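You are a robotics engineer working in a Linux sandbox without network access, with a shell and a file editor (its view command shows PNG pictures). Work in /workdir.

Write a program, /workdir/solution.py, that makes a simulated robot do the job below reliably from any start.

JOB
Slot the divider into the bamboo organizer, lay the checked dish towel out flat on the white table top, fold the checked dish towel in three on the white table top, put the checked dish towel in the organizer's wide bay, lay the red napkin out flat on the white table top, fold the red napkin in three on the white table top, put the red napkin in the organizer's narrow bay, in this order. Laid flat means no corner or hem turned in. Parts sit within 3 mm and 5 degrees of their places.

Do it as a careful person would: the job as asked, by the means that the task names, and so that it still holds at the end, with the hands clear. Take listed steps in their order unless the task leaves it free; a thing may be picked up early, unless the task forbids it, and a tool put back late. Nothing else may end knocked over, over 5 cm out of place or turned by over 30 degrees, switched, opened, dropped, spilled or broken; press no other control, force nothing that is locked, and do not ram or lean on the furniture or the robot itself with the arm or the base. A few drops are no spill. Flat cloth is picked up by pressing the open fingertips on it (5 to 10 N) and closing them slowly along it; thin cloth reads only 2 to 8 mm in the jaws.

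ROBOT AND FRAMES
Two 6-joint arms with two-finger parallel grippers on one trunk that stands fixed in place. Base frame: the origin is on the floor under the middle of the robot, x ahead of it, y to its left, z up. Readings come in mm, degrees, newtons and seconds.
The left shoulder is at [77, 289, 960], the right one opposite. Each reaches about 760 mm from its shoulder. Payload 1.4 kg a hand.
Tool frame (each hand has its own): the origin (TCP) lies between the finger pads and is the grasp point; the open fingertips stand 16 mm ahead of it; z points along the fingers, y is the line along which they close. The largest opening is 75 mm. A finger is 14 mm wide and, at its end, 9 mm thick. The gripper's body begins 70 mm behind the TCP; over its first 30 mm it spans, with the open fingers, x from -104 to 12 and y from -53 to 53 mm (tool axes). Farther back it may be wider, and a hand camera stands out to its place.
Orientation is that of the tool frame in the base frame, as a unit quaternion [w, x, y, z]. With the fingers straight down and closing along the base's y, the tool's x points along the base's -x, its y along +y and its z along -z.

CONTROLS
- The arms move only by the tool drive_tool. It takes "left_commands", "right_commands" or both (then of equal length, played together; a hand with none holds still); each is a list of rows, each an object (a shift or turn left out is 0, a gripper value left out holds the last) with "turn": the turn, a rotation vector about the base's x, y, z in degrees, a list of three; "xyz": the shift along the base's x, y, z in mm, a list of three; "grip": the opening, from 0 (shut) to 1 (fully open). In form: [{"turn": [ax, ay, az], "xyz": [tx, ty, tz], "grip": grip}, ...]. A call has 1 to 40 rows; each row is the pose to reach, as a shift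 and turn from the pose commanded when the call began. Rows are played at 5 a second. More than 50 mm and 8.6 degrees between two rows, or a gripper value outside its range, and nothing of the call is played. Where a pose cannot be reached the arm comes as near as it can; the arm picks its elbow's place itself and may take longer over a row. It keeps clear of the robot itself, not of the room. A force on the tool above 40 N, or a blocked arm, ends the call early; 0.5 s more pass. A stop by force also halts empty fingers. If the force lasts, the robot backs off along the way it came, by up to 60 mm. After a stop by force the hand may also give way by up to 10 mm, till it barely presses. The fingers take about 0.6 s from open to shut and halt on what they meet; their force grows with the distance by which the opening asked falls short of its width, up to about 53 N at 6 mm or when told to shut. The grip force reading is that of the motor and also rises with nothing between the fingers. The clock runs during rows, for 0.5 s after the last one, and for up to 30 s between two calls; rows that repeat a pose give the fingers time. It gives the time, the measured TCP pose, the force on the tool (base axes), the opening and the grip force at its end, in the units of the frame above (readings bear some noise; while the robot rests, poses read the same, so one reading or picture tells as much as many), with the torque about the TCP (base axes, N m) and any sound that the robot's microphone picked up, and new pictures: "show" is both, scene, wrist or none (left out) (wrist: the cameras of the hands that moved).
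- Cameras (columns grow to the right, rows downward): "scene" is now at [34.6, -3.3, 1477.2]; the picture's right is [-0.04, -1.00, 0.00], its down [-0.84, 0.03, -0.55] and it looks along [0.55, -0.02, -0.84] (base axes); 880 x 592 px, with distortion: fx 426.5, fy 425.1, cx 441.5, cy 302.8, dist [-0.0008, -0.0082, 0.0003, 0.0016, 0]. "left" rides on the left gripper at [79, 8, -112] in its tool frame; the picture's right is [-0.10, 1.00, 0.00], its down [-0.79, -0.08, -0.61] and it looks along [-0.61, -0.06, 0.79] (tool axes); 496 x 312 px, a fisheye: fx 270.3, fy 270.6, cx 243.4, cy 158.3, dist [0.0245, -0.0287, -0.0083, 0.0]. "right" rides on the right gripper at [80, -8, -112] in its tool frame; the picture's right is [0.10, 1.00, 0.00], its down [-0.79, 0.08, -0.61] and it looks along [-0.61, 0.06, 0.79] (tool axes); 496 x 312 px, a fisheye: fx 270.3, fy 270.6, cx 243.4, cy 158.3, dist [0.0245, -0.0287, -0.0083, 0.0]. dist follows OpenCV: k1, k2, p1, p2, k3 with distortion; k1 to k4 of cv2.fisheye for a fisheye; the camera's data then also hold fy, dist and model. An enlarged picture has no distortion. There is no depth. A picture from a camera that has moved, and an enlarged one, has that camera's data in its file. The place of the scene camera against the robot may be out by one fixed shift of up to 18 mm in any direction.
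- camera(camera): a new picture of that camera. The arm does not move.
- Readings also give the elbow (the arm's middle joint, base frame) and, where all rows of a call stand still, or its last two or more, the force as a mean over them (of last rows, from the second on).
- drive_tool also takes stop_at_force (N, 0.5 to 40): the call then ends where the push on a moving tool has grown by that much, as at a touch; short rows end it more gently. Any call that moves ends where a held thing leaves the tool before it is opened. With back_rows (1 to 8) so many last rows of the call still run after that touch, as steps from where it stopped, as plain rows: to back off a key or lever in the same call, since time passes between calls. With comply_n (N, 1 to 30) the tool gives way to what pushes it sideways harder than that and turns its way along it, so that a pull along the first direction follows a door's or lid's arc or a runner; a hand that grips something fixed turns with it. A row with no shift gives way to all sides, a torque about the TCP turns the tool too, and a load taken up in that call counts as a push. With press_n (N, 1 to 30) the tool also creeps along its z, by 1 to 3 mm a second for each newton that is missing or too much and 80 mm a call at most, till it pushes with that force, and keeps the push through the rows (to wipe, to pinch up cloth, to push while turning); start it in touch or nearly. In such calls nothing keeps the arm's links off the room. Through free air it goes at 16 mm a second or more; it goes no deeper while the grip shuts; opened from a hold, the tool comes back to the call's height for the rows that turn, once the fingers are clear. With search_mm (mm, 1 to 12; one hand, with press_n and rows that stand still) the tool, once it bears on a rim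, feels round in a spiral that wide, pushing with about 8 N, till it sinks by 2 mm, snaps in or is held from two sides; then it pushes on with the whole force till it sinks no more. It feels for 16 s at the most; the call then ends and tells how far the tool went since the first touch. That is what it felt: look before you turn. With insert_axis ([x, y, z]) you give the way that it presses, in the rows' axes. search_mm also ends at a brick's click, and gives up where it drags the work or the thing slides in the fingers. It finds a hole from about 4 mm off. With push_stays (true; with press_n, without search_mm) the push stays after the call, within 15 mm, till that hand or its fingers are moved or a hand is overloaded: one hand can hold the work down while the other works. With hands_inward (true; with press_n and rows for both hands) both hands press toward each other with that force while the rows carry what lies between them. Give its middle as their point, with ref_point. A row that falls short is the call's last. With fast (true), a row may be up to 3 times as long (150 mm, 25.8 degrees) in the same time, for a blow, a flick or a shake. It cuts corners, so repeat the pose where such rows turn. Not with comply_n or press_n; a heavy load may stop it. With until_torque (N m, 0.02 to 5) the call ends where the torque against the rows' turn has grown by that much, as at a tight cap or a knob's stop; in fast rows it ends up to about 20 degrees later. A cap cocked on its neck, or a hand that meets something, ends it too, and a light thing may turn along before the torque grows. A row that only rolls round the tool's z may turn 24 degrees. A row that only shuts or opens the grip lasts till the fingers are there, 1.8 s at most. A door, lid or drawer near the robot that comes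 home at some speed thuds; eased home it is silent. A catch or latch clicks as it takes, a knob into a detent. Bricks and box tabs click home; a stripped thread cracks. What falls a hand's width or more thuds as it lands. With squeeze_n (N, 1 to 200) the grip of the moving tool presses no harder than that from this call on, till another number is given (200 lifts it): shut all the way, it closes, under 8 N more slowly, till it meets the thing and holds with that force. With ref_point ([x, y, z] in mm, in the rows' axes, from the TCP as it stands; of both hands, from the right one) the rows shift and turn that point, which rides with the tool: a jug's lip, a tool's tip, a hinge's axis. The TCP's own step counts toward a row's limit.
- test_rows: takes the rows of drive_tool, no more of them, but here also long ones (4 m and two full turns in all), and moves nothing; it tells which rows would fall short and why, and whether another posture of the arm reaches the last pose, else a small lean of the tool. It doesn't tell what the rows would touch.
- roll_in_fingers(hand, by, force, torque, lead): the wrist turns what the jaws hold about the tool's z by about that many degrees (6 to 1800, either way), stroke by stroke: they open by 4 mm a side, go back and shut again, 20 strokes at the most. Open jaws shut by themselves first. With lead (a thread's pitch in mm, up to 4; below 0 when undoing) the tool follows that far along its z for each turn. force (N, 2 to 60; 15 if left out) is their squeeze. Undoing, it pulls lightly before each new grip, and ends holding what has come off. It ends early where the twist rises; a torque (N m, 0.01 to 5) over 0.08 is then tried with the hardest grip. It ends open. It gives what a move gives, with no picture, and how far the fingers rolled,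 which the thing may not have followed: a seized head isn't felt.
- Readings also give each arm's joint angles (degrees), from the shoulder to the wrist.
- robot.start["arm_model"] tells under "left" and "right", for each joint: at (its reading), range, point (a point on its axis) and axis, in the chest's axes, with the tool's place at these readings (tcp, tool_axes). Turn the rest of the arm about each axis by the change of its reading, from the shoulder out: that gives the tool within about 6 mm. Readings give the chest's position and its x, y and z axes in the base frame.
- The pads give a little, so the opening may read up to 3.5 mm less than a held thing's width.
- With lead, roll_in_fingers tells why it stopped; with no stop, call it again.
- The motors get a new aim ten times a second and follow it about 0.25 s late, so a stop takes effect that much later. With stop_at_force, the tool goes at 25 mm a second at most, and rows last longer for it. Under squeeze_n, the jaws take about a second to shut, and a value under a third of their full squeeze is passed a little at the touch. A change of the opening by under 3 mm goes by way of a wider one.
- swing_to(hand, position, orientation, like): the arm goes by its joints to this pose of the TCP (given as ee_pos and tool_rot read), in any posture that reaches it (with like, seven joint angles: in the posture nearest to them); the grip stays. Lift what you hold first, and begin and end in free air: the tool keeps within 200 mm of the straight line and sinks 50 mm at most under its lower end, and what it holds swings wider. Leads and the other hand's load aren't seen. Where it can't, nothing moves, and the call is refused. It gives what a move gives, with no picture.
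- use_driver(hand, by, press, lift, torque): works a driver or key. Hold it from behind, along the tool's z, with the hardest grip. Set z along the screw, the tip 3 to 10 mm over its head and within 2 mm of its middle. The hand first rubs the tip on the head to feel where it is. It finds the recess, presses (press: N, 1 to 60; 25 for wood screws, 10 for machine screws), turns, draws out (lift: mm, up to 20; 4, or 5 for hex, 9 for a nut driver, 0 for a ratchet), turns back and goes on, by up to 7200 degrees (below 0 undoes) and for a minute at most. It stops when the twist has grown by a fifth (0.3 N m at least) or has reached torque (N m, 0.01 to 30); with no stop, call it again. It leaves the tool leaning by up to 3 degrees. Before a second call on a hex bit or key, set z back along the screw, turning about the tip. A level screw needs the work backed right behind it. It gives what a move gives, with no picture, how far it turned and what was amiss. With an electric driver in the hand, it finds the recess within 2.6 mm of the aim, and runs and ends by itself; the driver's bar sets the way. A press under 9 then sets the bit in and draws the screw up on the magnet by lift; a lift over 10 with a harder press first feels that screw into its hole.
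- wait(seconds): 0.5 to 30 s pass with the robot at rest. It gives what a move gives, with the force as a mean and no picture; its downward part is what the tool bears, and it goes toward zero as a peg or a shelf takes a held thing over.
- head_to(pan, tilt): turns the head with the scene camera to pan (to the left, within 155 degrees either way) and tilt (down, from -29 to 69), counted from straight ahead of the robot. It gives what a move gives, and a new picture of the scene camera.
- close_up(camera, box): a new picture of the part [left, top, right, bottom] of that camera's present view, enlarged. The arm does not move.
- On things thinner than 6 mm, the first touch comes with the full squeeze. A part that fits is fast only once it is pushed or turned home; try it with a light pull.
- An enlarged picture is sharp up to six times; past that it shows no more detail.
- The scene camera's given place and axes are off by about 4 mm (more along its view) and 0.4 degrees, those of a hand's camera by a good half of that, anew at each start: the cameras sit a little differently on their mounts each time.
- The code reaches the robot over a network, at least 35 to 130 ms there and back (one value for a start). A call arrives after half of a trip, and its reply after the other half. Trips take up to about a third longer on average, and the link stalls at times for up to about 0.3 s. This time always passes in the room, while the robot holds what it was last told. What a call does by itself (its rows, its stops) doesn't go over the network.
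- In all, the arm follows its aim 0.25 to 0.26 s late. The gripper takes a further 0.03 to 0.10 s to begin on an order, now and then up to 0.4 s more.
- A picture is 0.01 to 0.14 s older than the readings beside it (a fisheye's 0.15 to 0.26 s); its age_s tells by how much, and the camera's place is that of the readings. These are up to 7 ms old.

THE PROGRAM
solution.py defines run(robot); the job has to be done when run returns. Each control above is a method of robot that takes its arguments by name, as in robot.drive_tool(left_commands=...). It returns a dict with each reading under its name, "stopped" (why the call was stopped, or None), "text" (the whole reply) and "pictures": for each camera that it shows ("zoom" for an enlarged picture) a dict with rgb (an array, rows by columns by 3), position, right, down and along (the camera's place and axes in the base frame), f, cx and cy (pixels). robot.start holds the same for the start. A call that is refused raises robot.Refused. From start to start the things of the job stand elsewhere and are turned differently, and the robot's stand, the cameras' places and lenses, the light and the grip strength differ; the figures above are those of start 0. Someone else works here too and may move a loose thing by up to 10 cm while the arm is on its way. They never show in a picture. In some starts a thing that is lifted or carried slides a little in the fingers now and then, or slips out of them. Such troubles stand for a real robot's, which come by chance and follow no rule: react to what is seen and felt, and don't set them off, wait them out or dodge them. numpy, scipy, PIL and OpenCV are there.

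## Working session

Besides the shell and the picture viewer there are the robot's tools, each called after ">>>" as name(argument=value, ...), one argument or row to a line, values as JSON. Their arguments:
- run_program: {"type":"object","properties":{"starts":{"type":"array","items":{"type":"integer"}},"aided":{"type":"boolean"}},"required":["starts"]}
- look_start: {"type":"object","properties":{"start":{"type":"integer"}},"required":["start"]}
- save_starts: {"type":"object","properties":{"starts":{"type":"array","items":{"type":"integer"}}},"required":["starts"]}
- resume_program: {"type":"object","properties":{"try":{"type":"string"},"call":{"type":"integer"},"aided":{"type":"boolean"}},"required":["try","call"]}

Start 0 reads:
time: 0.0
left_ee_pos: [312.6, 116.4, 998.6]
left_tool_rot: [0.0, 0.003, 1.0, -0.005]
left_wrist_force: [0.0, -0.4, 0.3]
left_ft_torque: [0.0, 0.04, 0.03]
left_opening: 75.0
left_finger_force: 0.2
left_joint angles: [31.6, 17.0, 0.0, 80.8, 82.0, 89.6, 31.3]
left_elbow: [143.6, 249.0, 1215.0]
right_ee_pos: [258.9, -86.6, 998.8]
right_tool_rot: [0.0, -0.003, 1.0, 0.003]
right_wrist_force: [0.1, -0.3, 0.2]
right_ft_torque: [0.02, 0.01, -0.01]
right_opening: 75.0
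right_finger_force: 0.0
right_joint angles: [41.2, 11.1, 0.0, 88.0, 80.6, 89.7, 40.9]
right_elbow: [112.5, -251.7, 1217.3]
chest position: [-0.1, 0.1, 960.0]
chest axes: [[1.0, 0.0004, 0.0], [-0.0004, 1.0, 0.0], [0.0, 0.0, 1.0]]
head pan, tilt: [-2.4, 56.8]
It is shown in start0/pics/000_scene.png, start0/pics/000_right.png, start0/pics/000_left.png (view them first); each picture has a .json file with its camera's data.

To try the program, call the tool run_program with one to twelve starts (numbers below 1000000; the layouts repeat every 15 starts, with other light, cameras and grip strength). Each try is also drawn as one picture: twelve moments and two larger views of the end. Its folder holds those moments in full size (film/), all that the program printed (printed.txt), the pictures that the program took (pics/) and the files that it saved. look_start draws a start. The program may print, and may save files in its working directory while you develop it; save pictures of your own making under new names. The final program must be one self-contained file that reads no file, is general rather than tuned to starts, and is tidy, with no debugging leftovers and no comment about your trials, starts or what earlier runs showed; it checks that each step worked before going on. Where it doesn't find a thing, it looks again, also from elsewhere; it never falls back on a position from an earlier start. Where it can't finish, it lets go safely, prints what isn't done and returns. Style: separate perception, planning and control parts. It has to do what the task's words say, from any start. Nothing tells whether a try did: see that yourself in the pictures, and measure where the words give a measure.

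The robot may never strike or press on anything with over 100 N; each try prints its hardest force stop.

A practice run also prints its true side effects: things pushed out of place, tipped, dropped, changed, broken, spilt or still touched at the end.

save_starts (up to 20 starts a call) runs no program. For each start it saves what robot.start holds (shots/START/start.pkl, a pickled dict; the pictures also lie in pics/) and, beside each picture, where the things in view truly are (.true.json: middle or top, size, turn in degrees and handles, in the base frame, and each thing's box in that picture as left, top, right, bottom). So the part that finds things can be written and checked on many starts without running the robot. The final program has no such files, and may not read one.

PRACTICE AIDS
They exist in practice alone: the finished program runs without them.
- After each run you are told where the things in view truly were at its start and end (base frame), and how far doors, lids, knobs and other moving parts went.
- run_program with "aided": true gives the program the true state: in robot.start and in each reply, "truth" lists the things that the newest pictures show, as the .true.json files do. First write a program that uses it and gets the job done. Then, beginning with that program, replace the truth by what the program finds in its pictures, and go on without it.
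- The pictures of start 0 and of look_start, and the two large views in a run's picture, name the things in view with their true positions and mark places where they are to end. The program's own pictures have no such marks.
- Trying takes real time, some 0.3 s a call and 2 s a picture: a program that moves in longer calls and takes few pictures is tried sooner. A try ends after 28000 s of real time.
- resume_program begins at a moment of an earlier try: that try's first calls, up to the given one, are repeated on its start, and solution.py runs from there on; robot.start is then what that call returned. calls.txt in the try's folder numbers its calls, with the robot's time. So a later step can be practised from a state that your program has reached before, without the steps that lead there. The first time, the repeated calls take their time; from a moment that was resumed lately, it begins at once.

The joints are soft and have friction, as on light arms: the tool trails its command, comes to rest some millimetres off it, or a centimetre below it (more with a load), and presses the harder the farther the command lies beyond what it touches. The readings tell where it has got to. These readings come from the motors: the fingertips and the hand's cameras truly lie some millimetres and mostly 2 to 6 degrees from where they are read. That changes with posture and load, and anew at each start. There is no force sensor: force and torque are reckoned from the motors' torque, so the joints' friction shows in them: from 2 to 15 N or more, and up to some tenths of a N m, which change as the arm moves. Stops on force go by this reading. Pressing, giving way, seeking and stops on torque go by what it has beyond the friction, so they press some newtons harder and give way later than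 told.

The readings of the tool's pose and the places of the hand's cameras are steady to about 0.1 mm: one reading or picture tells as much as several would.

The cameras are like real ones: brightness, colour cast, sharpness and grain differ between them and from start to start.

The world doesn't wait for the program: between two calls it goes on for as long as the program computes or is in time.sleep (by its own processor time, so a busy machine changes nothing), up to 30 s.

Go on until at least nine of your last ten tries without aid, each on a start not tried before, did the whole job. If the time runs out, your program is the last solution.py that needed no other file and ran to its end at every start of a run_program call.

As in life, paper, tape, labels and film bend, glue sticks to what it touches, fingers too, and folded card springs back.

```bash
cd /workdir; ls -laR . | head -50; nproc; free -g; python3 -c "import numpy, scipy, cv2, PIL; print(numpy.__version__, scipy.__version__, cv2.__version__, PIL.__version__)"; python3 --version
```

```text
.:
total 16
drwxr-xr-x  4 agent agent 4096 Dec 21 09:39 .
drwxr-xr-x 22 root  root  4096 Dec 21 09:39 ..
drwxr-xr-x  2 agent agent 4096 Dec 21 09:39 pics
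drwxr-xr-x  3 agent agent 4096 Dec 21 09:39 start0

./pics:
total 8
drwxr-xr-x 2 agent agent 4096 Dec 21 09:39 .
drwxr-xr-x 4 agent agent 4096 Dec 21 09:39 ..

./start0:
total 12
drwxr-xr-x 3 agent agent 4096 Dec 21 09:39 .
drwxr-xr-x 4 agent agent 4096 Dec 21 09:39 ..
drwxr-xr-x 2 agent agent 4096 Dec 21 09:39 pics

./start0/pics:
total 972
drwxr-xr-x 2 agent agent   4096 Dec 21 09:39 .
drwxr-xr-x 3 agent agent   4096 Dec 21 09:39 ..
-rw-r--r-- 1 agent agent    272 Jan  1  1970 000_left.json
-rw-r--r-- 1 agent agent 192620 Jan  1  1970 000_left.png
-rw-r--r-- 1 agent agent    269 Jan  1  1970 000_right.json
-rw-r--r-- 1 agent agent 190879 Jan  1  1970 000_right.png
-rw-r--r-- 1 agent agent    274 Jan  1  1970 000_scene.json
-rw-r--r-- 1 agent agent 581698 Jan  1  1970 000_scene.png
2
               total        used        free      shared  buff/cache   available
Mem:               3           0           3           0           0           3
Swap:              0           0           0
2.3.5 1.16.1 4.12.0 12.3.0
Python 3.13.15
```

View /workdir/start0/pics/000_scene.png

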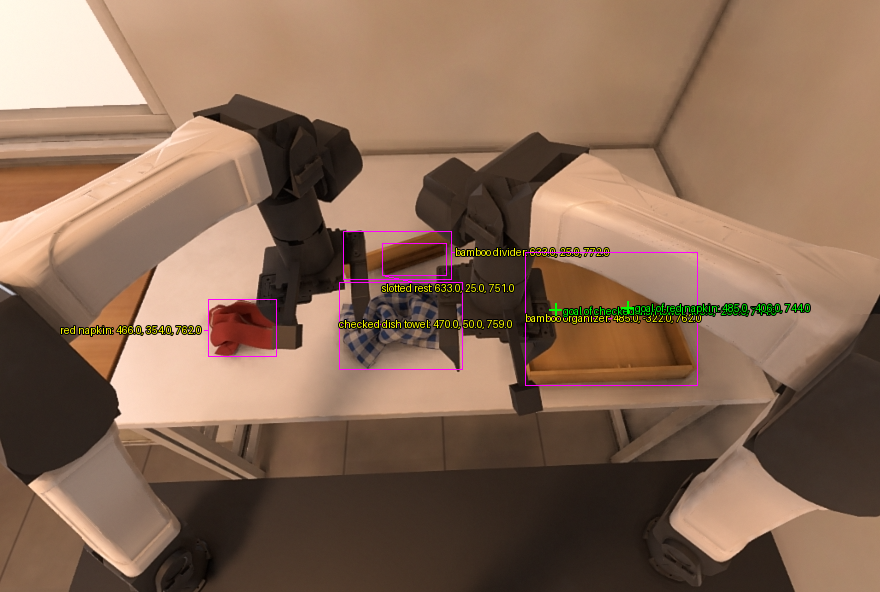

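View /workdir/start0/pics/000_left.png

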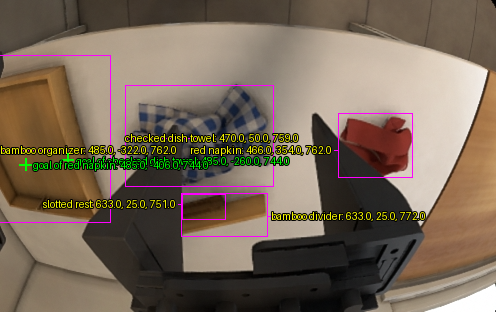

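View /workdir/start0/pics/000_right.png

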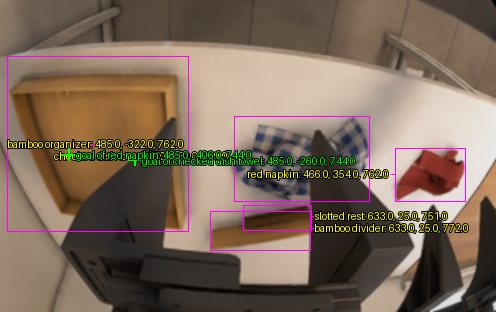

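>>> save_starts(
  starts=[0,1,2,3,4,5,6,7,8,9,10,11,12,13,14],
)

```text
shots/0: start.pkl, pics/000_scene.true.json, pics/000_right.true.json, pics/000_left.true.json
shots/1: start.pkl, pics/000_scene.true.json, pics/000_right.true.json, pics/000_left.true.json
shots/2: start.pkl, pics/000_scene.true.json, pics/000_right.true.json, pics/000_left.true.json
shots/3: start.pkl, pics/000_scene.true.json, pics/000_right.true.json, pics/000_left.true.json
shots/4: start.pkl, pics/000_scene.true.json, pics/000_right.true.json, pics/000_left.true.json
shots/5: start.pkl, pics/000_scene.true.json, pics/000_right.true.json, pics/000_left.true.json
shots/6: start.pkl, pics/000_scene.true.json, pics/000_right.true.json, pics/000_left.true.json
shots/7: start.pkl, pics/000_scene.true.json, pics/000_right.true.json, pics/000_left.true.json
shots/8: start.pkl, pics/000_scene.true.json, pics/000_right.true.json, pics/000_left.true.json
shots/9: start.pkl, pics/000_scene.true.json, pics/000_right.true.json, pics/000_left.true.json
shots/10: start.pkl, pics/000_scene.true.json, pics/000_right.true.json, pics/000_left.true.json
shots/11: start.pkl, pics/000_scene.true.json, pics/000_right.true.json, pics/000_left.true.json
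shots/12: start.pkl, pics/000_scene.true.json, pics/000_right.true.json, pics/000_left.true.json
shots/13: start.pkl, pics/000_scene.true.json, pics/000_right.true.json, pics/000_left.true.json
shots/14: start.pkl, pics/000_scene.true.json, pics/000_right.true.json, pics/000_left.true.json
```

```bash
cd /workdir; cat start0/pics/*.json; echo; ls -R shots | head -40
```

```text
{"position": [232.8, 126.0, 1109.9], "right": [0.1048, 0.9945, -0.0086], "down": [0.7869, -0.0776, 0.6122], "along": [0.6081, -0.0709, -0.7907], "f": 270.3, "cx": 243.4, "cy": 158.3, "fy": 270.6, "dist": [0.0245, -0.0287, -0.0083, 0.0], "model": "fisheye", "age_s": 0.199}{"position": [178.9, -96.0, 1110.7], "right": [-0.0999, 0.9949, 0.0072], "down": [0.7874, 0.0747, 0.612], "along": [0.6083, 0.0669, -0.7909], "f": 270.3, "cx": 243.4, "cy": 158.3, "fy": 270.6, "dist": [0.0245, -0.0287, -0.0083, 0.0], "model": "fisheye", "age_s": 0.245}{"position": [34.6, -3.3, 1477.2], "right": [-0.0407, -0.9992, 0.0], "down": [-0.8365, 0.0341, -0.5469], "along": [0.5464, -0.0223, -0.8372], "f": 426.5, "cx": 441.5, "cy": 302.8, "fy": 425.1, "dist": [-0.0008, -0.0082, 0.0003, 0.0016, 0], "model": "radial", "age_s": 0.039}
shots:
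0
1
10
11
12
13
14
2
3
4
5
6
7
8
9

shots/0:
pics
start.pkl

shots/0/pics:
000_left.json
000_left.png
000_left.true.json
000_right.json
000_right.png
000_right.true.json
000_scene.json
000_scene.png
000_scene.true.json

shots/1:
pics
start.pkl

shots/1/pics:
000_left.json
000_left.png
000_left.true.json
```

```bash
cd /workdir; cat shots/0/pics/000_scene.true.json; echo; python3 -c "
import pickle
d=pickle.load(open('shots/0/start.pkl','rb'))
for k,v in d.items():
    if k=='pictures':
        for c,p in v.items():
            print(c,{kk:(vv.shape if hasattr(vv,'shape') and vv.ndim>1 else vv) for kk,vv in p.items()})
    else: print(k,repr(v))
"
```

```text
{"time_s": 0.0, "things": [{"name": "bamboo divider", "centre": [633.0, 25.0, 772.0], "size": [298.0, 8.0, 52.0], "yaw": -69.0, "tilt": 0, "foot_top_z": [746.0, 798.0], "box": [343, 231, 451, 279]}, {"name": "checked dish towel", "centre": [470.0, 50.0, 759.0], "corners": [[371.0, 108.0, 741.0], [403.0, -45.0, 741.0], [545.0, -16.0, 748.0], [517.0, 165.0, 743.0]], "top_z": 799.0, "box": [339, 282, 462, 369]}, {"name": "white table top", "top": [635.0, -22.0, 740.0], "size": [1180.0, 680.0], "yaw": 90.0}, {"name": "organizer's wide bay", "top": [485.0, -260.0, 744.0], "size": [298.0, 161.0], "yaw": 0.0}, {"name": "red napkin", "centre": [466.0, 354.0, 762.0], "corners": [[414.0, 399.0, 741.0], [418.0, 287.0, 741.0], [564.0, 294.0, 746.0], [516.0, 414.0, 753.0]], "top_z": 804.0, "box": [208, 299, 276, 356]}, {"name": "organizer's narrow bay", "top": [485.0, -406.0, 744.0], "size": [298.0, 115.0], "yaw": 0.0}, {"name": "bamboo organizer", "centre": [485.0, -322.0, 762.0], "size": [314.0, 298.0, 45.0], "yaw": 0.0, "tilt": 0, "foot_top_z": [740.0, 785.0], "box": [525, 252, 697, 385]}, {"name": "slotted rest", "centre":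 [633.0, 25.0, 751.0], "size": [140.0, 44.0, 22.0], "yaw": -69.0, "tilt": 0, "foot_top_z": [740.0, 762.0], "box": [382, 243, 446, 275]}]}
stopped None
text 'time: 0.0\nleft_ee_pos: [312.6, 116.4, 998.6]\nleft_tool_rot: [0.0, 0.003, 1.0, -0.005]\nleft_wrist_force: [0.0, -0.4, 0.3]\nleft_ft_torque: [0.0, 0.04, 0.03]\nleft_opening: 75.0\nleft_finger_force: 0.2\nleft_joint angles: [31.6, 17.0, 0.0, 80.8, 82.0, 89.6, 31.3]\nleft_elbow: [143.6, 249.0, 1215.0]\nright_ee_pos: [258.9, -86.6, 998.8]\nright_tool_rot: [0.0, -0.003, 1.0, 0.003]\nright_wrist_force: [0.1, -0.3, 0.2]\nright_ft_torque: [0.02, 0.01, -0.01]\nright_opening: 75.0\nright_finger_force: 0.0\nright_joint angles: [41.2, 11.1, 0.0, 88.0, 80.6, 89.7, 40.9]\nright_elbow: [112.5, -251.7, 1217.3]\nchest position: [-0.1, 0.1, 960.0]\nchest axes: [[1.0, 0.0004, 0.0], [-0.0004, 1.0, 0.0], [0.0, 0.0, 1.0]]\nhead pan, tilt: [-2.4, 56.8]'
time 0.0
left_ee_pos [312.6, 116.4, 998.6]
left_tool_rot [0.0, 0.003, 1.0, -0.005]
left_wrist_force [0.0, -0.4, 0.3]
left_ft_torque [0.0, 0.04, 0.03]
left_opening 75.0
left_finger_force 0.2
left_joint angles [31.6, 17.0, 0.0, 80.8, 82.0, 89.6, 31.3]
left_elbow [143.6, 249.0, 1215.0]
right_ee_pos [258.9, -86.6, 998.8]
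right_tool_rot [0.0, -0.003, 1.0, 0.003]
right_wrist_force [0.1, -0.3, 0.2]
right_ft_torque [0.02, 0.01, -0.01]
right_opening 75.0
right_finger_force 0.0
right_joint angles [41.2, 11.1, 0.0, 88.0, 80.6, 89.7, 40.9]
right_elbow [112.5, -251.7, 1217.3]
chest position [-0.1, 0.1, 960.0]
chest axes [[1.0, 0.0004, 0.0], [-0.0004, 1.0, 0.0], [0.0, 0.0, 1.0]]
head pan, tilt [-2.4, 56.8]
scene {'position': array([  34.6,   -3.3, 1477.2]), 'right': array([-0.0407, -0.9992,  0.    ]), 'down': array([-0.8365,  0.0341, -0.5469]), 'along': array([ 0.5464, -0.0223, -0.8372]), 'f': 426.5, 'cx': 441.5, 'cy': 302.8, 'fy': 425.1, 'dist': array([-0.0008, -0.0082,  0.0003,  0.0016,  0.    ]), 'model': 'radial', 'age_s': 0.039, 'rgb': (592, 880, 3)}
right {'position': array([ 178.9,  -96. , 1110.7]), 'right': array([-0.0999,  0.9949,  0.0072]), 'down': array([0.7874, 0.0747, 0.612 ]), 'along': array([ 0.6083,  0.0669, -0.7909]), 'f': 270.3, 'cx': 243.4, 'cy': 158.3, 'fy': 270.6, 'dist': array([ 0.0245, -0.0287, -0.0083,  0.    ]), 'model': 'fisheye', 'age_s': 0.245, 'rgb': (312, 496, 3)}
left {'position': array([ 232.8,  126. , 1109.9]), 'right': array([ 0.1048,  0.9945, -0.0086]), 'down': array([ 0.7869, -0.0776,  0.6122]), 'along': array([ 0.6081, -0.0709, -0.7907]), 'f': 270.3, 'cx': 243.4, 'cy': 158.3, 'fy': 270.6, 'dist': array([ 0.0245, -0.0287, -0.0083,  0.    ]), 'model': 'fisheye', 'age_s': 0.199, 'rgb': (312, 496, 3)}
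arm_model {'left': {'at': [31.61, 16.99, 0.0, 80.77, 81.97, 89.56, 31.3], 'range': [[-148.0, 173.0], [-88.0, 118.0], [0.0, 0.0], [2.0, 175.0], [-88.0, 88.0], [2.0, 178.0], [-118.0, 118.0]], 'point': [[60.0, 300.0, -40.9], [77.0, 289.5, 0.0], [77.0, 289.5, 0.0], [142.7, 249.1, 252.5], [356.4, 117.6, 278.9], [390.3, 96.7, 205.0], [356.7, 117.1, 169.6]], 'axis': [[0.0, 0.0, -1.0], [0.5241, 0.8517, 0.0], [0.0, 0.0, 0.0], [0.5241, 0.8517, 0.0], [0.5241, 0.8517, 0.0], [0.8517, -0.5241, 0.0047], [0.0, 0.0089, 1.0]], 'slides': [False, False, False, False, False, False, False], 'tcp': [312.7, 116.2, 38.6], 'tool_axes': [[-1.0, 0.0054, -0.0001], [0.0054, 0.9999, -0.0089], [0.0, -0.0089, -1.0]]}, 'right': {'at': [41.19, 11.12, 0.0, 88.05, 80.57, 89.72, 40.94], 'range': [[-148.0, 173.0], [-88.0, 118.0], [0.0, 0.0], [2.0, 175.0], [-88.0, 88.0], [2.0, 178.0], [-118.0, 118.0]], 'point': [[60.0, -300.0, -40.9], [75.0, -286.8, 0.0], [75.0, -286.8, 0.0], [113.4, -253.3, 259.0], [302.6, -87.7, 279.2], [332.6, -61.5, 205.4], [302.8, -87.2, 169.9]], 'axis': [[0.0, 0.0, 1.0], [-0.6586, 0.7525, 0.0], [0.0, 0.0, 0.0], [-0.6586, 0.7525, 0.0], [-0.6586, 0.7525, 0.0], [-0.7525, -0.6586, -0.0046], [0.0002, 0.0068, -1.0]], 'slides': [False, False, False, False, False, False, False], 'tcp': [258.9, -86.6, 38.9], 'tool_axes': [[-1.0, -0.0044, -0.0002], [-0.0044, 1.0, 0.0067], [0.0002, 0.0068, -1.0]]}}
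```

```bash
cd /workdir; mkdir -p dev; python3 -c "
from PIL import Image
import json
for g in range(3):
    ims=[Image.open(f'shots/{i}/pics/000_scene.png') for i in range(g*6,min(15,g*6+6))]
    W=Image.new('RGB',(880*2,592*3))
    for k,im in enumerate(ims): W.paste(im,((k%2)*880,(k//2)*592))
    W.save(f'dev/m{g}.png')
for i in range(15):
    seen={}
    for c in ['scene','left','right']:
        t=json.load(open(f'shots/{i}/pics/000_{c}.true.json'))
        for o in (t if isinstance(t,list) else t.get('things',t)):
            if isinstance(o,dict): seen[o['name']]={k:v for k,v in o.items() if k not in('box','name')}
    print(i)
    for k,v in seen.items(): print('  ',k,v)
"
```

```text
0
   bamboo divider {'centre': [633.0, 25.0, 772.0], 'size': [298.0, 8.0, 52.0], 'yaw': -69.0, 'tilt': 0, 'foot_top_z': [746.0, 798.0]}
   checked dish towel {'centre': [470.0, 50.0, 759.0], 'corners': [[371.0, 108.0, 741.0], [403.0, -45.0, 741.0], [545.0, -16.0, 748.0], [517.0, 165.0, 743.0]], 'top_z': 799.0}
   white table top {'top': [635.0, -22.0, 740.0], 'size': [1180.0, 680.0], 'yaw': 90.0}
   organizer's wide bay {'top': [485.0, -260.0, 744.0], 'size': [298.0, 161.0], 'yaw': 0.0}
   red napkin {'centre': [466.0, 354.0, 762.0], 'corners': [[414.0, 399.0, 741.0], [418.0, 287.0, 741.0], [564.0, 294.0, 746.0], [516.0, 414.0, 753.0]], 'top_z': 804.0}
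   organizer's narrow bay {'top': [485.0, -406.0, 744.0], 'size': [298.0, 115.0], 'yaw': 0.0}
   bamboo organizer {'centre': [485.0, -322.0, 762.0], 'size': [314.0, 298.0, 45.0], 'yaw': 0.0, 'tilt': 0, 'foot_top_z': [740.0, 785.0]}
   slotted rest {'centre': [633.0, 25.0, 751.0], 'size': [140.0, 44.0, 22.0], 'yaw': -69.0, 'tilt': 0, 'foot_top_z': [740.0, 762.0]}
1
   bamboo divider {'centre': [677.0, 41.0, 772.0], 'size': [298.0, 8.0, 52.0], 'yaw': -92.0, 'tilt': 0, 'foot_top_z': [746.0, 798.0]}
   checked dish towel {'centre': [470.0, 49.0, 759.0], 'corners': [[371.0, 108.0, 741.0], [403.0, -46.0, 741.0], [545.0, -16.0, 748.0], [517.0, 165.0, 743.0]], 'top_z': 799.0}
   white table top {'top': [635.0, -22.0, 740.0], 'size': [1180.0, 680.0], 'yaw': 90.0}
   organizer's wide bay {'top': [485.0, -261.0, 744.0], 'size': [298.0, 161.0], 'yaw': 0.0}
   red napkin {'centre': [466.0, 353.0, 762.0], 'corners': [[414.0, 399.0, 741.0], [418.0, 287.0, 741.0], [564.0, 294.0, 746.0], [516.0, 414.0, 753.0]], 'top_z': 804.0}
   organizer's narrow bay {'top': [485.0, -407.0, 744.0], 'size': [298.0, 115.0], 'yaw': 0.0}
   bamboo organizer {'centre': [485.0, -322.0, 762.0], 'size': [314.0, 298.0, 45.0], 'yaw': 0.0, 'tilt': 0, 'foot_top_z': [740.0, 785.0]}
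2
   bamboo divider {'centre': [674.0, 7.0, 772.0], 'size': [298.0, 8.0, 52.0], 'yaw': -107.0, 'tilt': 0, 'foot_top_z': [746.0, 798.0]}
   checked dish towel {'centre': [470.0, 49.0, 759.0], 'corners': [[371.0, 108.0, 741.0], [403.0, -46.0, 741.0], [545.0, -16.0, 748.0], [517.0, 165.0, 743.0]], 'top_z': 799.0}
   white table top {'top': [635.0, -22.0, 740.0], 'size': [1180.0, 680.0], 'yaw': 90.0}
   organizer's wide bay {'top': [485.0, -261.0, 744.0], 'size': [298.0, 161.0], 'yaw': 0.0}
   red napkin {'centre': [466.0, 353.0, 762.0], 'corners': [[414.0, 399.0, 741.0], [418.0, 287.0, 741.0], [564.0, 294.0, 746.0], [516.0, 414.0, 753.0]], 'top_z': 804.0}
   organizer's narrow bay {'top': [485.0, -407.0, 744.0], 'size': [298.0, 115.0], 'yaw': 0.0}
   bamboo organizer {'centre': [485.0, -322.0, 762.0], 'size': [314.0, 298.0, 45.0], 'yaw': 0.0, 'tilt': 0, 'foot_top_z': [740.0, 785.0]}
   slotted rest {'centre': [674.0, 7.0, 751.0], 'size': [140.0, 44.0, 22.0], 'yaw': -107.0, 'tilt': 0, 'foot_top_z': [740.0, 762.0]}
3
   bamboo divider {'centre': [653.0, 1.0, 772.0], 'size': [298.0, 8.0, 52.0], 'yaw': -86.0, 'tilt': 0, 'foot_top_z': [746.0, 798.0]}
   checked dish towel {'centre': [470.0, 49.0, 759.0], 'corners': [[371.0, 108.0, 741.0], [403.0, -46.0, 741.0], [545.0, -16.0, 748.0], [517.0, 165.0, 743.0]], 'top_z': 799.0}
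   white table top {'top': [635.0, -22.0, 740.0], 'size': [1180.0, 680.0], 'yaw': 90.0}
   organizer's wide bay {'top': [485.0, -261.0, 744.0], 'size': [298.0, 161.0], 'yaw': 0.0}
   red napkin {'centre': [466.0, 353.0, 762.0], 'corners': [[414.0, 399.0, 741.0], [418.0, 287.0, 741.0], [564.0, 294.0, 746.0], [516.0, 414.0, 753.0]], 'top_z': 804.0}
   organizer's narrow bay {'top': [485.0, -407.0, 744.0], 'size': [298.0, 115.0], 'yaw': 0.0}
   bamboo organizer {'centre': [485.0, -322.0, 762.0], 'size': [314.0, 298.0, 45.0], 'yaw': 0.0, 'tilt': 0, 'foot_top_z': [740.0, 785.0]}
   slotted rest {'centre': [653.0, 1.0, 751.0], 'size': [140.0, 44.0, 22.0], 'yaw': -86.0, 'tilt': 0, 'foot_top_z': [740.0, 762.0]}
4
   bamboo divider {'centre': [625.0, 5.0, 772.0], 'size': [298.0, 8.0, 52.0], 'yaw': -87.0, 'tilt': 0, 'foot_top_z': [746.0, 798.0]}
   checked dish towel {'centre': [470.0, 49.0, 759.0], 'corners': [[371.0, 108.0, 741.0], [403.0, -46.0, 741.0], [545.0, -16.0, 748.0], [517.0, 165.0, 743.0]], 'top_z': 799.0}
   white table top {'top': [635.0, -22.0, 740.0], 'size': [1180.0, 680.0], 'yaw': 90.0}
   organizer's wide bay {'top': [485.0, -261.0, 744.0], 'size': [298.0, 161.0], 'yaw': 0.0}
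   red napkin {'centre': [466.0, 353.0, 762.0], 'corners': [[414.0, 399.0, 741.0], [418.0, 287.0, 741.0], [564.0, 294.0, 746.0], [516.0, 414.0, 753.0]], 'top_z': 804.0}
   organizer's narrow bay {'top': [485.0, -407.0, 744.0], 'size': [298.0, 115.0], 'yaw': 0.0}
   bamboo organizer {'centre': [485.0, -322.0, 762.0], 'size': [314.0, 298.0, 45.0], 'yaw': 0.0, 'tilt': 0, 'foot_top_z': [740.0, 785.0]}
   slotted rest {'centre': [625.0, 5.0, 751.0], 'size': [140.0, 44.0, 22.0], 'yaw': -87.0, 'tilt': 0, 'foot_top_z': [740.0, 762.0]}
5
   bamboo divider {'centre': [650.0, 34.0, 772.0], 'size': [298.0, 8.0, 52.0], 'yaw': -70.0, 'tilt': 0, 'foot_top_z': [746.0, 798.0]}
   checked dish towel {'centre': [470.0, 49.0, 759.0], 'corners': [[371.0, 108.0, 741.0], [403.0, -46.0, 741.0], [545.0, -16.0, 748.0], [517.0, 165.0, 743.0]], 'top_z': 799.0}
   white table top {'top': [635.0, -22.0, 740.0], 'size': [1180.0, 680.0], 'yaw': 90.0}
   organizer's wide bay {'top': [485.0, -261.0, 744.0], 'size': [298.0, 161.0], 'yaw': 0.0}
   red napkin {'centre': [466.0, 353.0, 762.0], 'corners': [[414.0, 399.0, 741.0], [418.0, 287.0, 741.0], [564.0, 294.0, 746.0], [516.0, 414.0, 753.0]], 'top_z': 804.0}
   organizer's narrow bay {'top': [485.0, -407.0, 744.0], 'size': [298.0, 115.0], 'yaw': 0.0}
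   bamboo organizer {'centre': [485.0, -322.0, 762.0], 'size': [314.0, 298.0, 45.0], 'yaw': 0.0, 'tilt': 0, 'foot_top_z': [740.0, 785.0]}
   slotted rest {'centre': [650.0, 34.0, 751.0], 'size': [140.0, 44.0, 22.0], 'yaw': -70.0, 'tilt': 0, 'foot_top_z': [740.0, 762.0]}
6
   bamboo divider {'centre': [610.0, 19.0, 772.0], 'size': [298.0, 8.0, 52.0], 'yaw': -91.0, 'tilt': 0, 'foot_top_z': [746.0, 798.0]}
   checked dish towel {'centre': [470.0, 50.0, 759.0], 'corners': [[371.0, 108.0, 741.0], [403.0, -45.0, 741.0], [545.0, -16.0, 748.0], [517.0, 165.0, 743.0]], 'top_z': 799.0}
   white table top {'top': [635.0, -22.0, 740.0], 'size': [1180.0, 680.0], 'yaw': 90.0}
   organizer's wide bay {'top': [485.0, -260.0, 744.0], 'size': [298.0, 161.0], 'yaw': 0.0}
   red napkin {'centre': [466.0, 354.0, 762.0], 'corners': [[414.0, 399.0, 741.0], [418.0, 287.0, 741.0], [564.0, 294.0, 746.0], [516.0, 414.0, 753.0]], 'top_z': 804.0}
   organizer's narrow bay {'top': [485.0, -406.0, 744.0], 'size': [298.0, 115.0], 'yaw': 0.0}
   bamboo organizer {'centre': [485.0, -322.0, 762.0], 'size': [314.0, 298.0, 45.0], 'yaw': 0.0, 'tilt': 0, 'foot_top_z': [740.0, 785.0]}
   slotted rest {'centre': [610.0, 19.0, 751.0], 'size': [140.0, 44.0, 22.0], 'yaw': -91.0, 'tilt': 0, 'foot_top_z': [740.0, 762.0]}
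7
   bamboo divider {'centre': [704.0, -12.0, 772.0], 'size': [298.0, 8.0, 52.0], 'yaw': -117.0, 'tilt': 0, 'foot_top_z': [746.0, 798.0]}
   checked dish towel {'centre': [470.0, 49.0, 759.0], 'corners': [[371.0, 108.0, 741.0], [403.0, -46.0, 741.0], [545.0, -16.0, 748.0], [517.0, 165.0, 743.0]], 'top_z': 799.0}
   white table top {'top': [635.0, -22.0, 740.0], 'size': [1180.0, 680.0], 'yaw': 90.0}
   organizer's wide bay {'top': [485.0, -261.0, 744.0], 'size': [298.0, 161.0], 'yaw': 0.0}
   red napkin {'centre': [466.0, 353.0, 762.0], 'corners': [[414.0, 399.0, 741.0], [418.0, 287.0, 741.0], [564.0, 294.0, 746.0], [516.0, 414.0, 753.0]], 'top_z': 804.0}
   organizer's narrow bay {'top': [485.0, -407.0, 744.0], 'size': [298.0, 115.0], 'yaw': 0.0}
   bamboo organizer {'centre': [485.0, -322.0, 762.0], 'size': [314.0, 298.0, 45.0], 'yaw': 0.0, 'tilt': 0, 'foot_top_z': [740.0, 785.0]}
   slotted rest {'centre': [704.0, -12.0, 751.0], 'size': [140.0, 44.0, 22.0], 'yaw': -117.0, 'tilt': 0, 'foot_top_z': [740.0, 762.0]}
8
   bamboo divider {'centre': [615.0, 18.0, 772.0], 'size': [298.0, 8.0, 52.0], 'yaw': -88.0, 'tilt': 0, 'foot_top_z': [746.0, 798.0]}
   checked dish towel {'centre': [470.0, 50.0, 759.0], 'corners': [[371.0, 108.0, 741.0], [403.0, -45.0, 741.0], [545.0, -16.0, 748.0], [517.0, 165.0, 743.0]], 'top_z': 799.0}
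   white table top {'top': [635.0, -22.0, 740.0], 'size': [1180.0, 680.0], 'yaw': 90.0}
   organizer's wide bay {'top': [485.0, -260.0, 744.0], 'size': [298.0, 161.0], 'yaw': 0.0}
   red napkin {'centre': [466.0, 354.0, 762.0], 'corners': [[414.0, 399.0, 741.0], [418.0, 287.0, 741.0], [564.0, 294.0, 746.0], [516.0, 414.0, 753.0]], 'top_z': 804.0}
   organizer's narrow bay {'top': [485.0, -406.0, 744.0], 'size': [298.0, 115.0], 'yaw': 0.0}
   bamboo organizer {'centre': [485.0, -322.0, 762.0], 'size': [314.0, 298.0, 45.0], 'yaw': 0.0, 'tilt': 0, 'foot_top_z': [740.0, 785.0]}
   slotted rest {'centre': [615.0, 18.0, 751.0], 'size': [140.0, 44.0, 22.0], 'yaw': -88.0, 'tilt': 0, 'foot_top_z': [740.0, 762.0]}
9
   bamboo divider {'centre': [628.0, 69.0, 772.0], 'size': [298.0, 8.0, 52.0], 'yaw': -102.0, 'tilt': 0, 'foot_top_z': [746.0, 798.0]}
   checked dish towel {'centre': [470.0, 49.0, 759.0], 'corners': [[371.0, 108.0, 741.0], [403.0, -46.0, 741.0], [545.0, -16.0, 748.0], [517.0, 165.0, 743.0]], 'top_z': 799.0}
   white table top {'top': [635.0, -22.0, 740.0], 'size': [1180.0, 680.0], 'yaw': 90.0}
   organizer's wide bay {'top': [485.0, -261.0, 744.0], 'size': [298.0, 161.0], 'yaw': 0.0}
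   red napkin {'centre': [466.0, 353.0, 762.0], 'corners': [[414.0, 399.0, 741.0], [418.0, 287.0, 741.0], [564.0, 294.0, 746.0], [516.0, 414.0, 753.0]], 'top_z': 804.0}
   organizer's narrow bay {'top': [485.0, -407.0, 744.0], 'size': [298.0, 115.0], 'yaw': 0.0}
   bamboo organizer {'centre': [485.0, -322.0, 762.0], 'size': [314.0, 298.0, 45.0], 'yaw': 0.0, 'tilt': 0, 'foot_top_z': [740.0, 785.0]}
   slotted rest {'centre': [628.0, 69.0, 751.0], 'size': [140.0, 44.0, 22.0], 'yaw': -102.0, 'tilt': 0, 'foot_top_z': [740.0, 762.0]}
10
   bamboo divider {'centre': [620.0, 13.0, 772.0], 'size': [298.0, 8.0, 52.0], 'yaw': -94.0, 'tilt': 0, 'foot_top_z': [746.0, 798.0]}
   checked dish towel {'centre': [470.0, 49.0, 759.0], 'corners': [[371.0, 108.0, 741.0], [403.0, -46.0, 741.0], [545.0, -16.0, 748.0], [517.0, 165.0, 743.0]], 'top_z': 799.0}
   white table top {'top': [635.0, -22.0, 740.0], 'size': [1180.0, 680.0], 'yaw': 90.0}
   organizer's wide bay {'top': [485.0, -261.0, 744.0], 'size': [298.0, 161.0], 'yaw': 0.0}
   red napkin {'centre': [466.0, 353.0, 762.0], 'corners': [[414.0, 399.0, 741.0], [418.0, 287.0, 741.0], [564.0, 294.0, 746.0], [516.0, 414.0, 753.0]], 'top_z': 804.0}
   organizer's narrow bay {'top': [485.0, -407.0, 744.0], 'size': [298.0, 115.0], 'yaw': 0.0}
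   bamboo organizer {'centre': [485.0, -322.0, 762.0], 'size': [314.0, 298.0, 45.0], 'yaw': 0.0, 'tilt': 0, 'foot_top_z': [740.0, 785.0]}
   slotted rest {'centre': [620.0, 13.0, 751.0], 'size': [140.0, 44.0, 22.0], 'yaw': -94.0, 'tilt': 0, 'foot_top_z': [740.0, 762.0]}
11
   bamboo divider {'centre': [722.0, -64.0, 772.0], 'size': [298.0, 8.0, 52.0], 'yaw': -88.0, 'tilt': 0, 'foot_top_z': [746.0, 798.0]}
   checked dish towel {'centre': [470.0, 49.0, 759.0], 'corners': [[371.0, 108.0, 741.0], [403.0, -46.0, 741.0], [545.0, -16.0, 748.0], [517.0, 165.0, 743.0]], 'top_z': 799.0}
   white table top {'top': [635.0, -22.0, 740.0], 'size': [1180.0, 680.0], 'yaw': 90.0}
   organizer's wide bay {'top': [485.0, -261.0, 744.0], 'size': [298.0, 161.0], 'yaw': 0.0}
   red napkin {'centre': [466.0, 353.0, 762.0], 'corners': [[414.0, 399.0, 741.0], [418.0, 287.0, 741.0], [564.0, 294.0, 746.0], [516.0, 414.0, 753.0]], 'top_z': 804.0}
   organizer's narrow bay {'top': [485.0, -407.0, 744.0], 'size': [298.0, 115.0], 'yaw': 0.0}
   bamboo organizer {'centre': [485.0, -322.0, 762.0], 'size': [314.0, 298.0, 45.0], 'yaw': 0.0, 'tilt': 0, 'foot_top_z': [740.0, 785.0]}
12
   bamboo divider {'centre': [657.0, -8.0, 772.0], 'size': [298.0, 8.0, 52.0], 'yaw': -93.0, 'tilt': 0, 'foot_top_z': [746.0, 798.0]}
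   checked dish towel {'centre': [470.0, 49.0, 759.0], 'corners': [[371.0, 108.0, 741.0], [403.0, -46.0, 741.0], [545.0, -16.0, 748.0], [517.0, 165.0, 743.0]], 'top_z': 799.0}
   white table top {'top': [635.0, -22.0, 740.0], 'size': [1180.0, 680.0], 'yaw': 90.0}
   organizer's wide bay {'top': [485.0, -261.0, 744.0], 'size': [298.0, 161.0], 'yaw': 0.0}
   red napkin {'centre': [466.0, 353.0, 762.0], 'corners': [[414.0, 399.0, 741.0], [418.0, 287.0, 741.0], [564.0, 294.0, 746.0], [516.0, 414.0, 753.0]], 'top_z': 804.0}
   organizer's narrow bay {'top': [485.0, -407.0, 744.0], 'size': [298.0, 115.0], 'yaw': 0.0}
   bamboo organizer {'centre': [485.0, -322.0, 762.0], 'size': [314.0, 298.0, 45.0], 'yaw': 0.0, 'tilt': 0, 'foot_top_z': [740.0, 785.0]}
   slotted rest {'centre': [657.0, -8.0, 751.0], 'size': [140.0, 44.0, 22.0], 'yaw': -93.0, 'tilt': 0, 'foot_top_z': [740.0, 762.0]}
13
   bamboo divider {'centre': [693.0, 1.0, 772.0], 'size': [298.0, 8.0, 52.0], 'yaw': -64.0, 'tilt': 0, 'foot_top_z': [746.0, 798.0]}
   checked dish towel {'centre': [470.0, 49.0, 759.0], 'corners': [[371.0, 108.0, 741.0], [403.0, -46.0, 741.0], [545.0, -16.0, 748.0], [517.0, 165.0, 743.0]], 'top_z': 799.0}
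   white table top {'top': [635.0, -22.0, 740.0], 'size': [1180.0, 680.0], 'yaw': 90.0}
   organizer's wide bay {'top': [485.0, -261.0, 744.0], 'size': [298.0, 161.0], 'yaw': 0.0}
   red napkin {'centre': [466.0, 353.0, 762.0], 'corners': [[414.0, 399.0, 741.0], [418.0, 287.0, 741.0], [564.0, 294.0, 746.0], [516.0, 414.0, 753.0]], 'top_z': 804.0}
   organizer's narrow bay {'top': [485.0, -407.0, 744.0], 'size': [298.0, 115.0], 'yaw': 0.0}
   bamboo organizer {'centre': [485.0, -322.0, 762.0], 'size': [314.0, 298.0, 45.0], 'yaw': 0.0, 'tilt': 0, 'foot_top_z': [740.0, 785.0]}
14
   bamboo divider {'centre': [673.0, -45.0, 772.0], 'size': [298.0, 8.0, 52.0], 'yaw': -90.0, 'tilt': 0, 'foot_top_z': [746.0, 798.0]}
   checked dish towel {'centre': [470.0, 49.0, 759.0], 'corners': [[371.0, 108.0, 741.0], [403.0, -46.0, 741.0], [545.0, -16.0, 748.0], [517.0, 165.0, 743.0]], 'top_z': 799.0}
   white table top {'top': [635.0, -22.0, 740.0], 'size': [1180.0, 680.0], 'yaw': 90.0}
   organizer's wide bay {'top': [485.0, -261.0, 744.0], 'size': [298.0, 161.0], 'yaw': 0.0}
   red napkin {'centre': [466.0, 353.0, 762.0], 'corners': [[414.0, 399.0, 741.0], [418.0, 287.0, 741.0], [564.0, 294.0, 746.0], [516.0, 414.0, 753.0]], 'top_z': 804.0}
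   organizer's narrow bay {'top': [485.0, -407.0, 744.0], 'size': [298.0, 115.0], 'yaw': 0.0}
   bamboo organizer {'centre': [485.0, -322.0, 762.0], 'size': [314.0, 298.0, 45.0], 'yaw': 0.0, 'tilt': 0, 'foot_top_z': [740.0, 785.0]}
```

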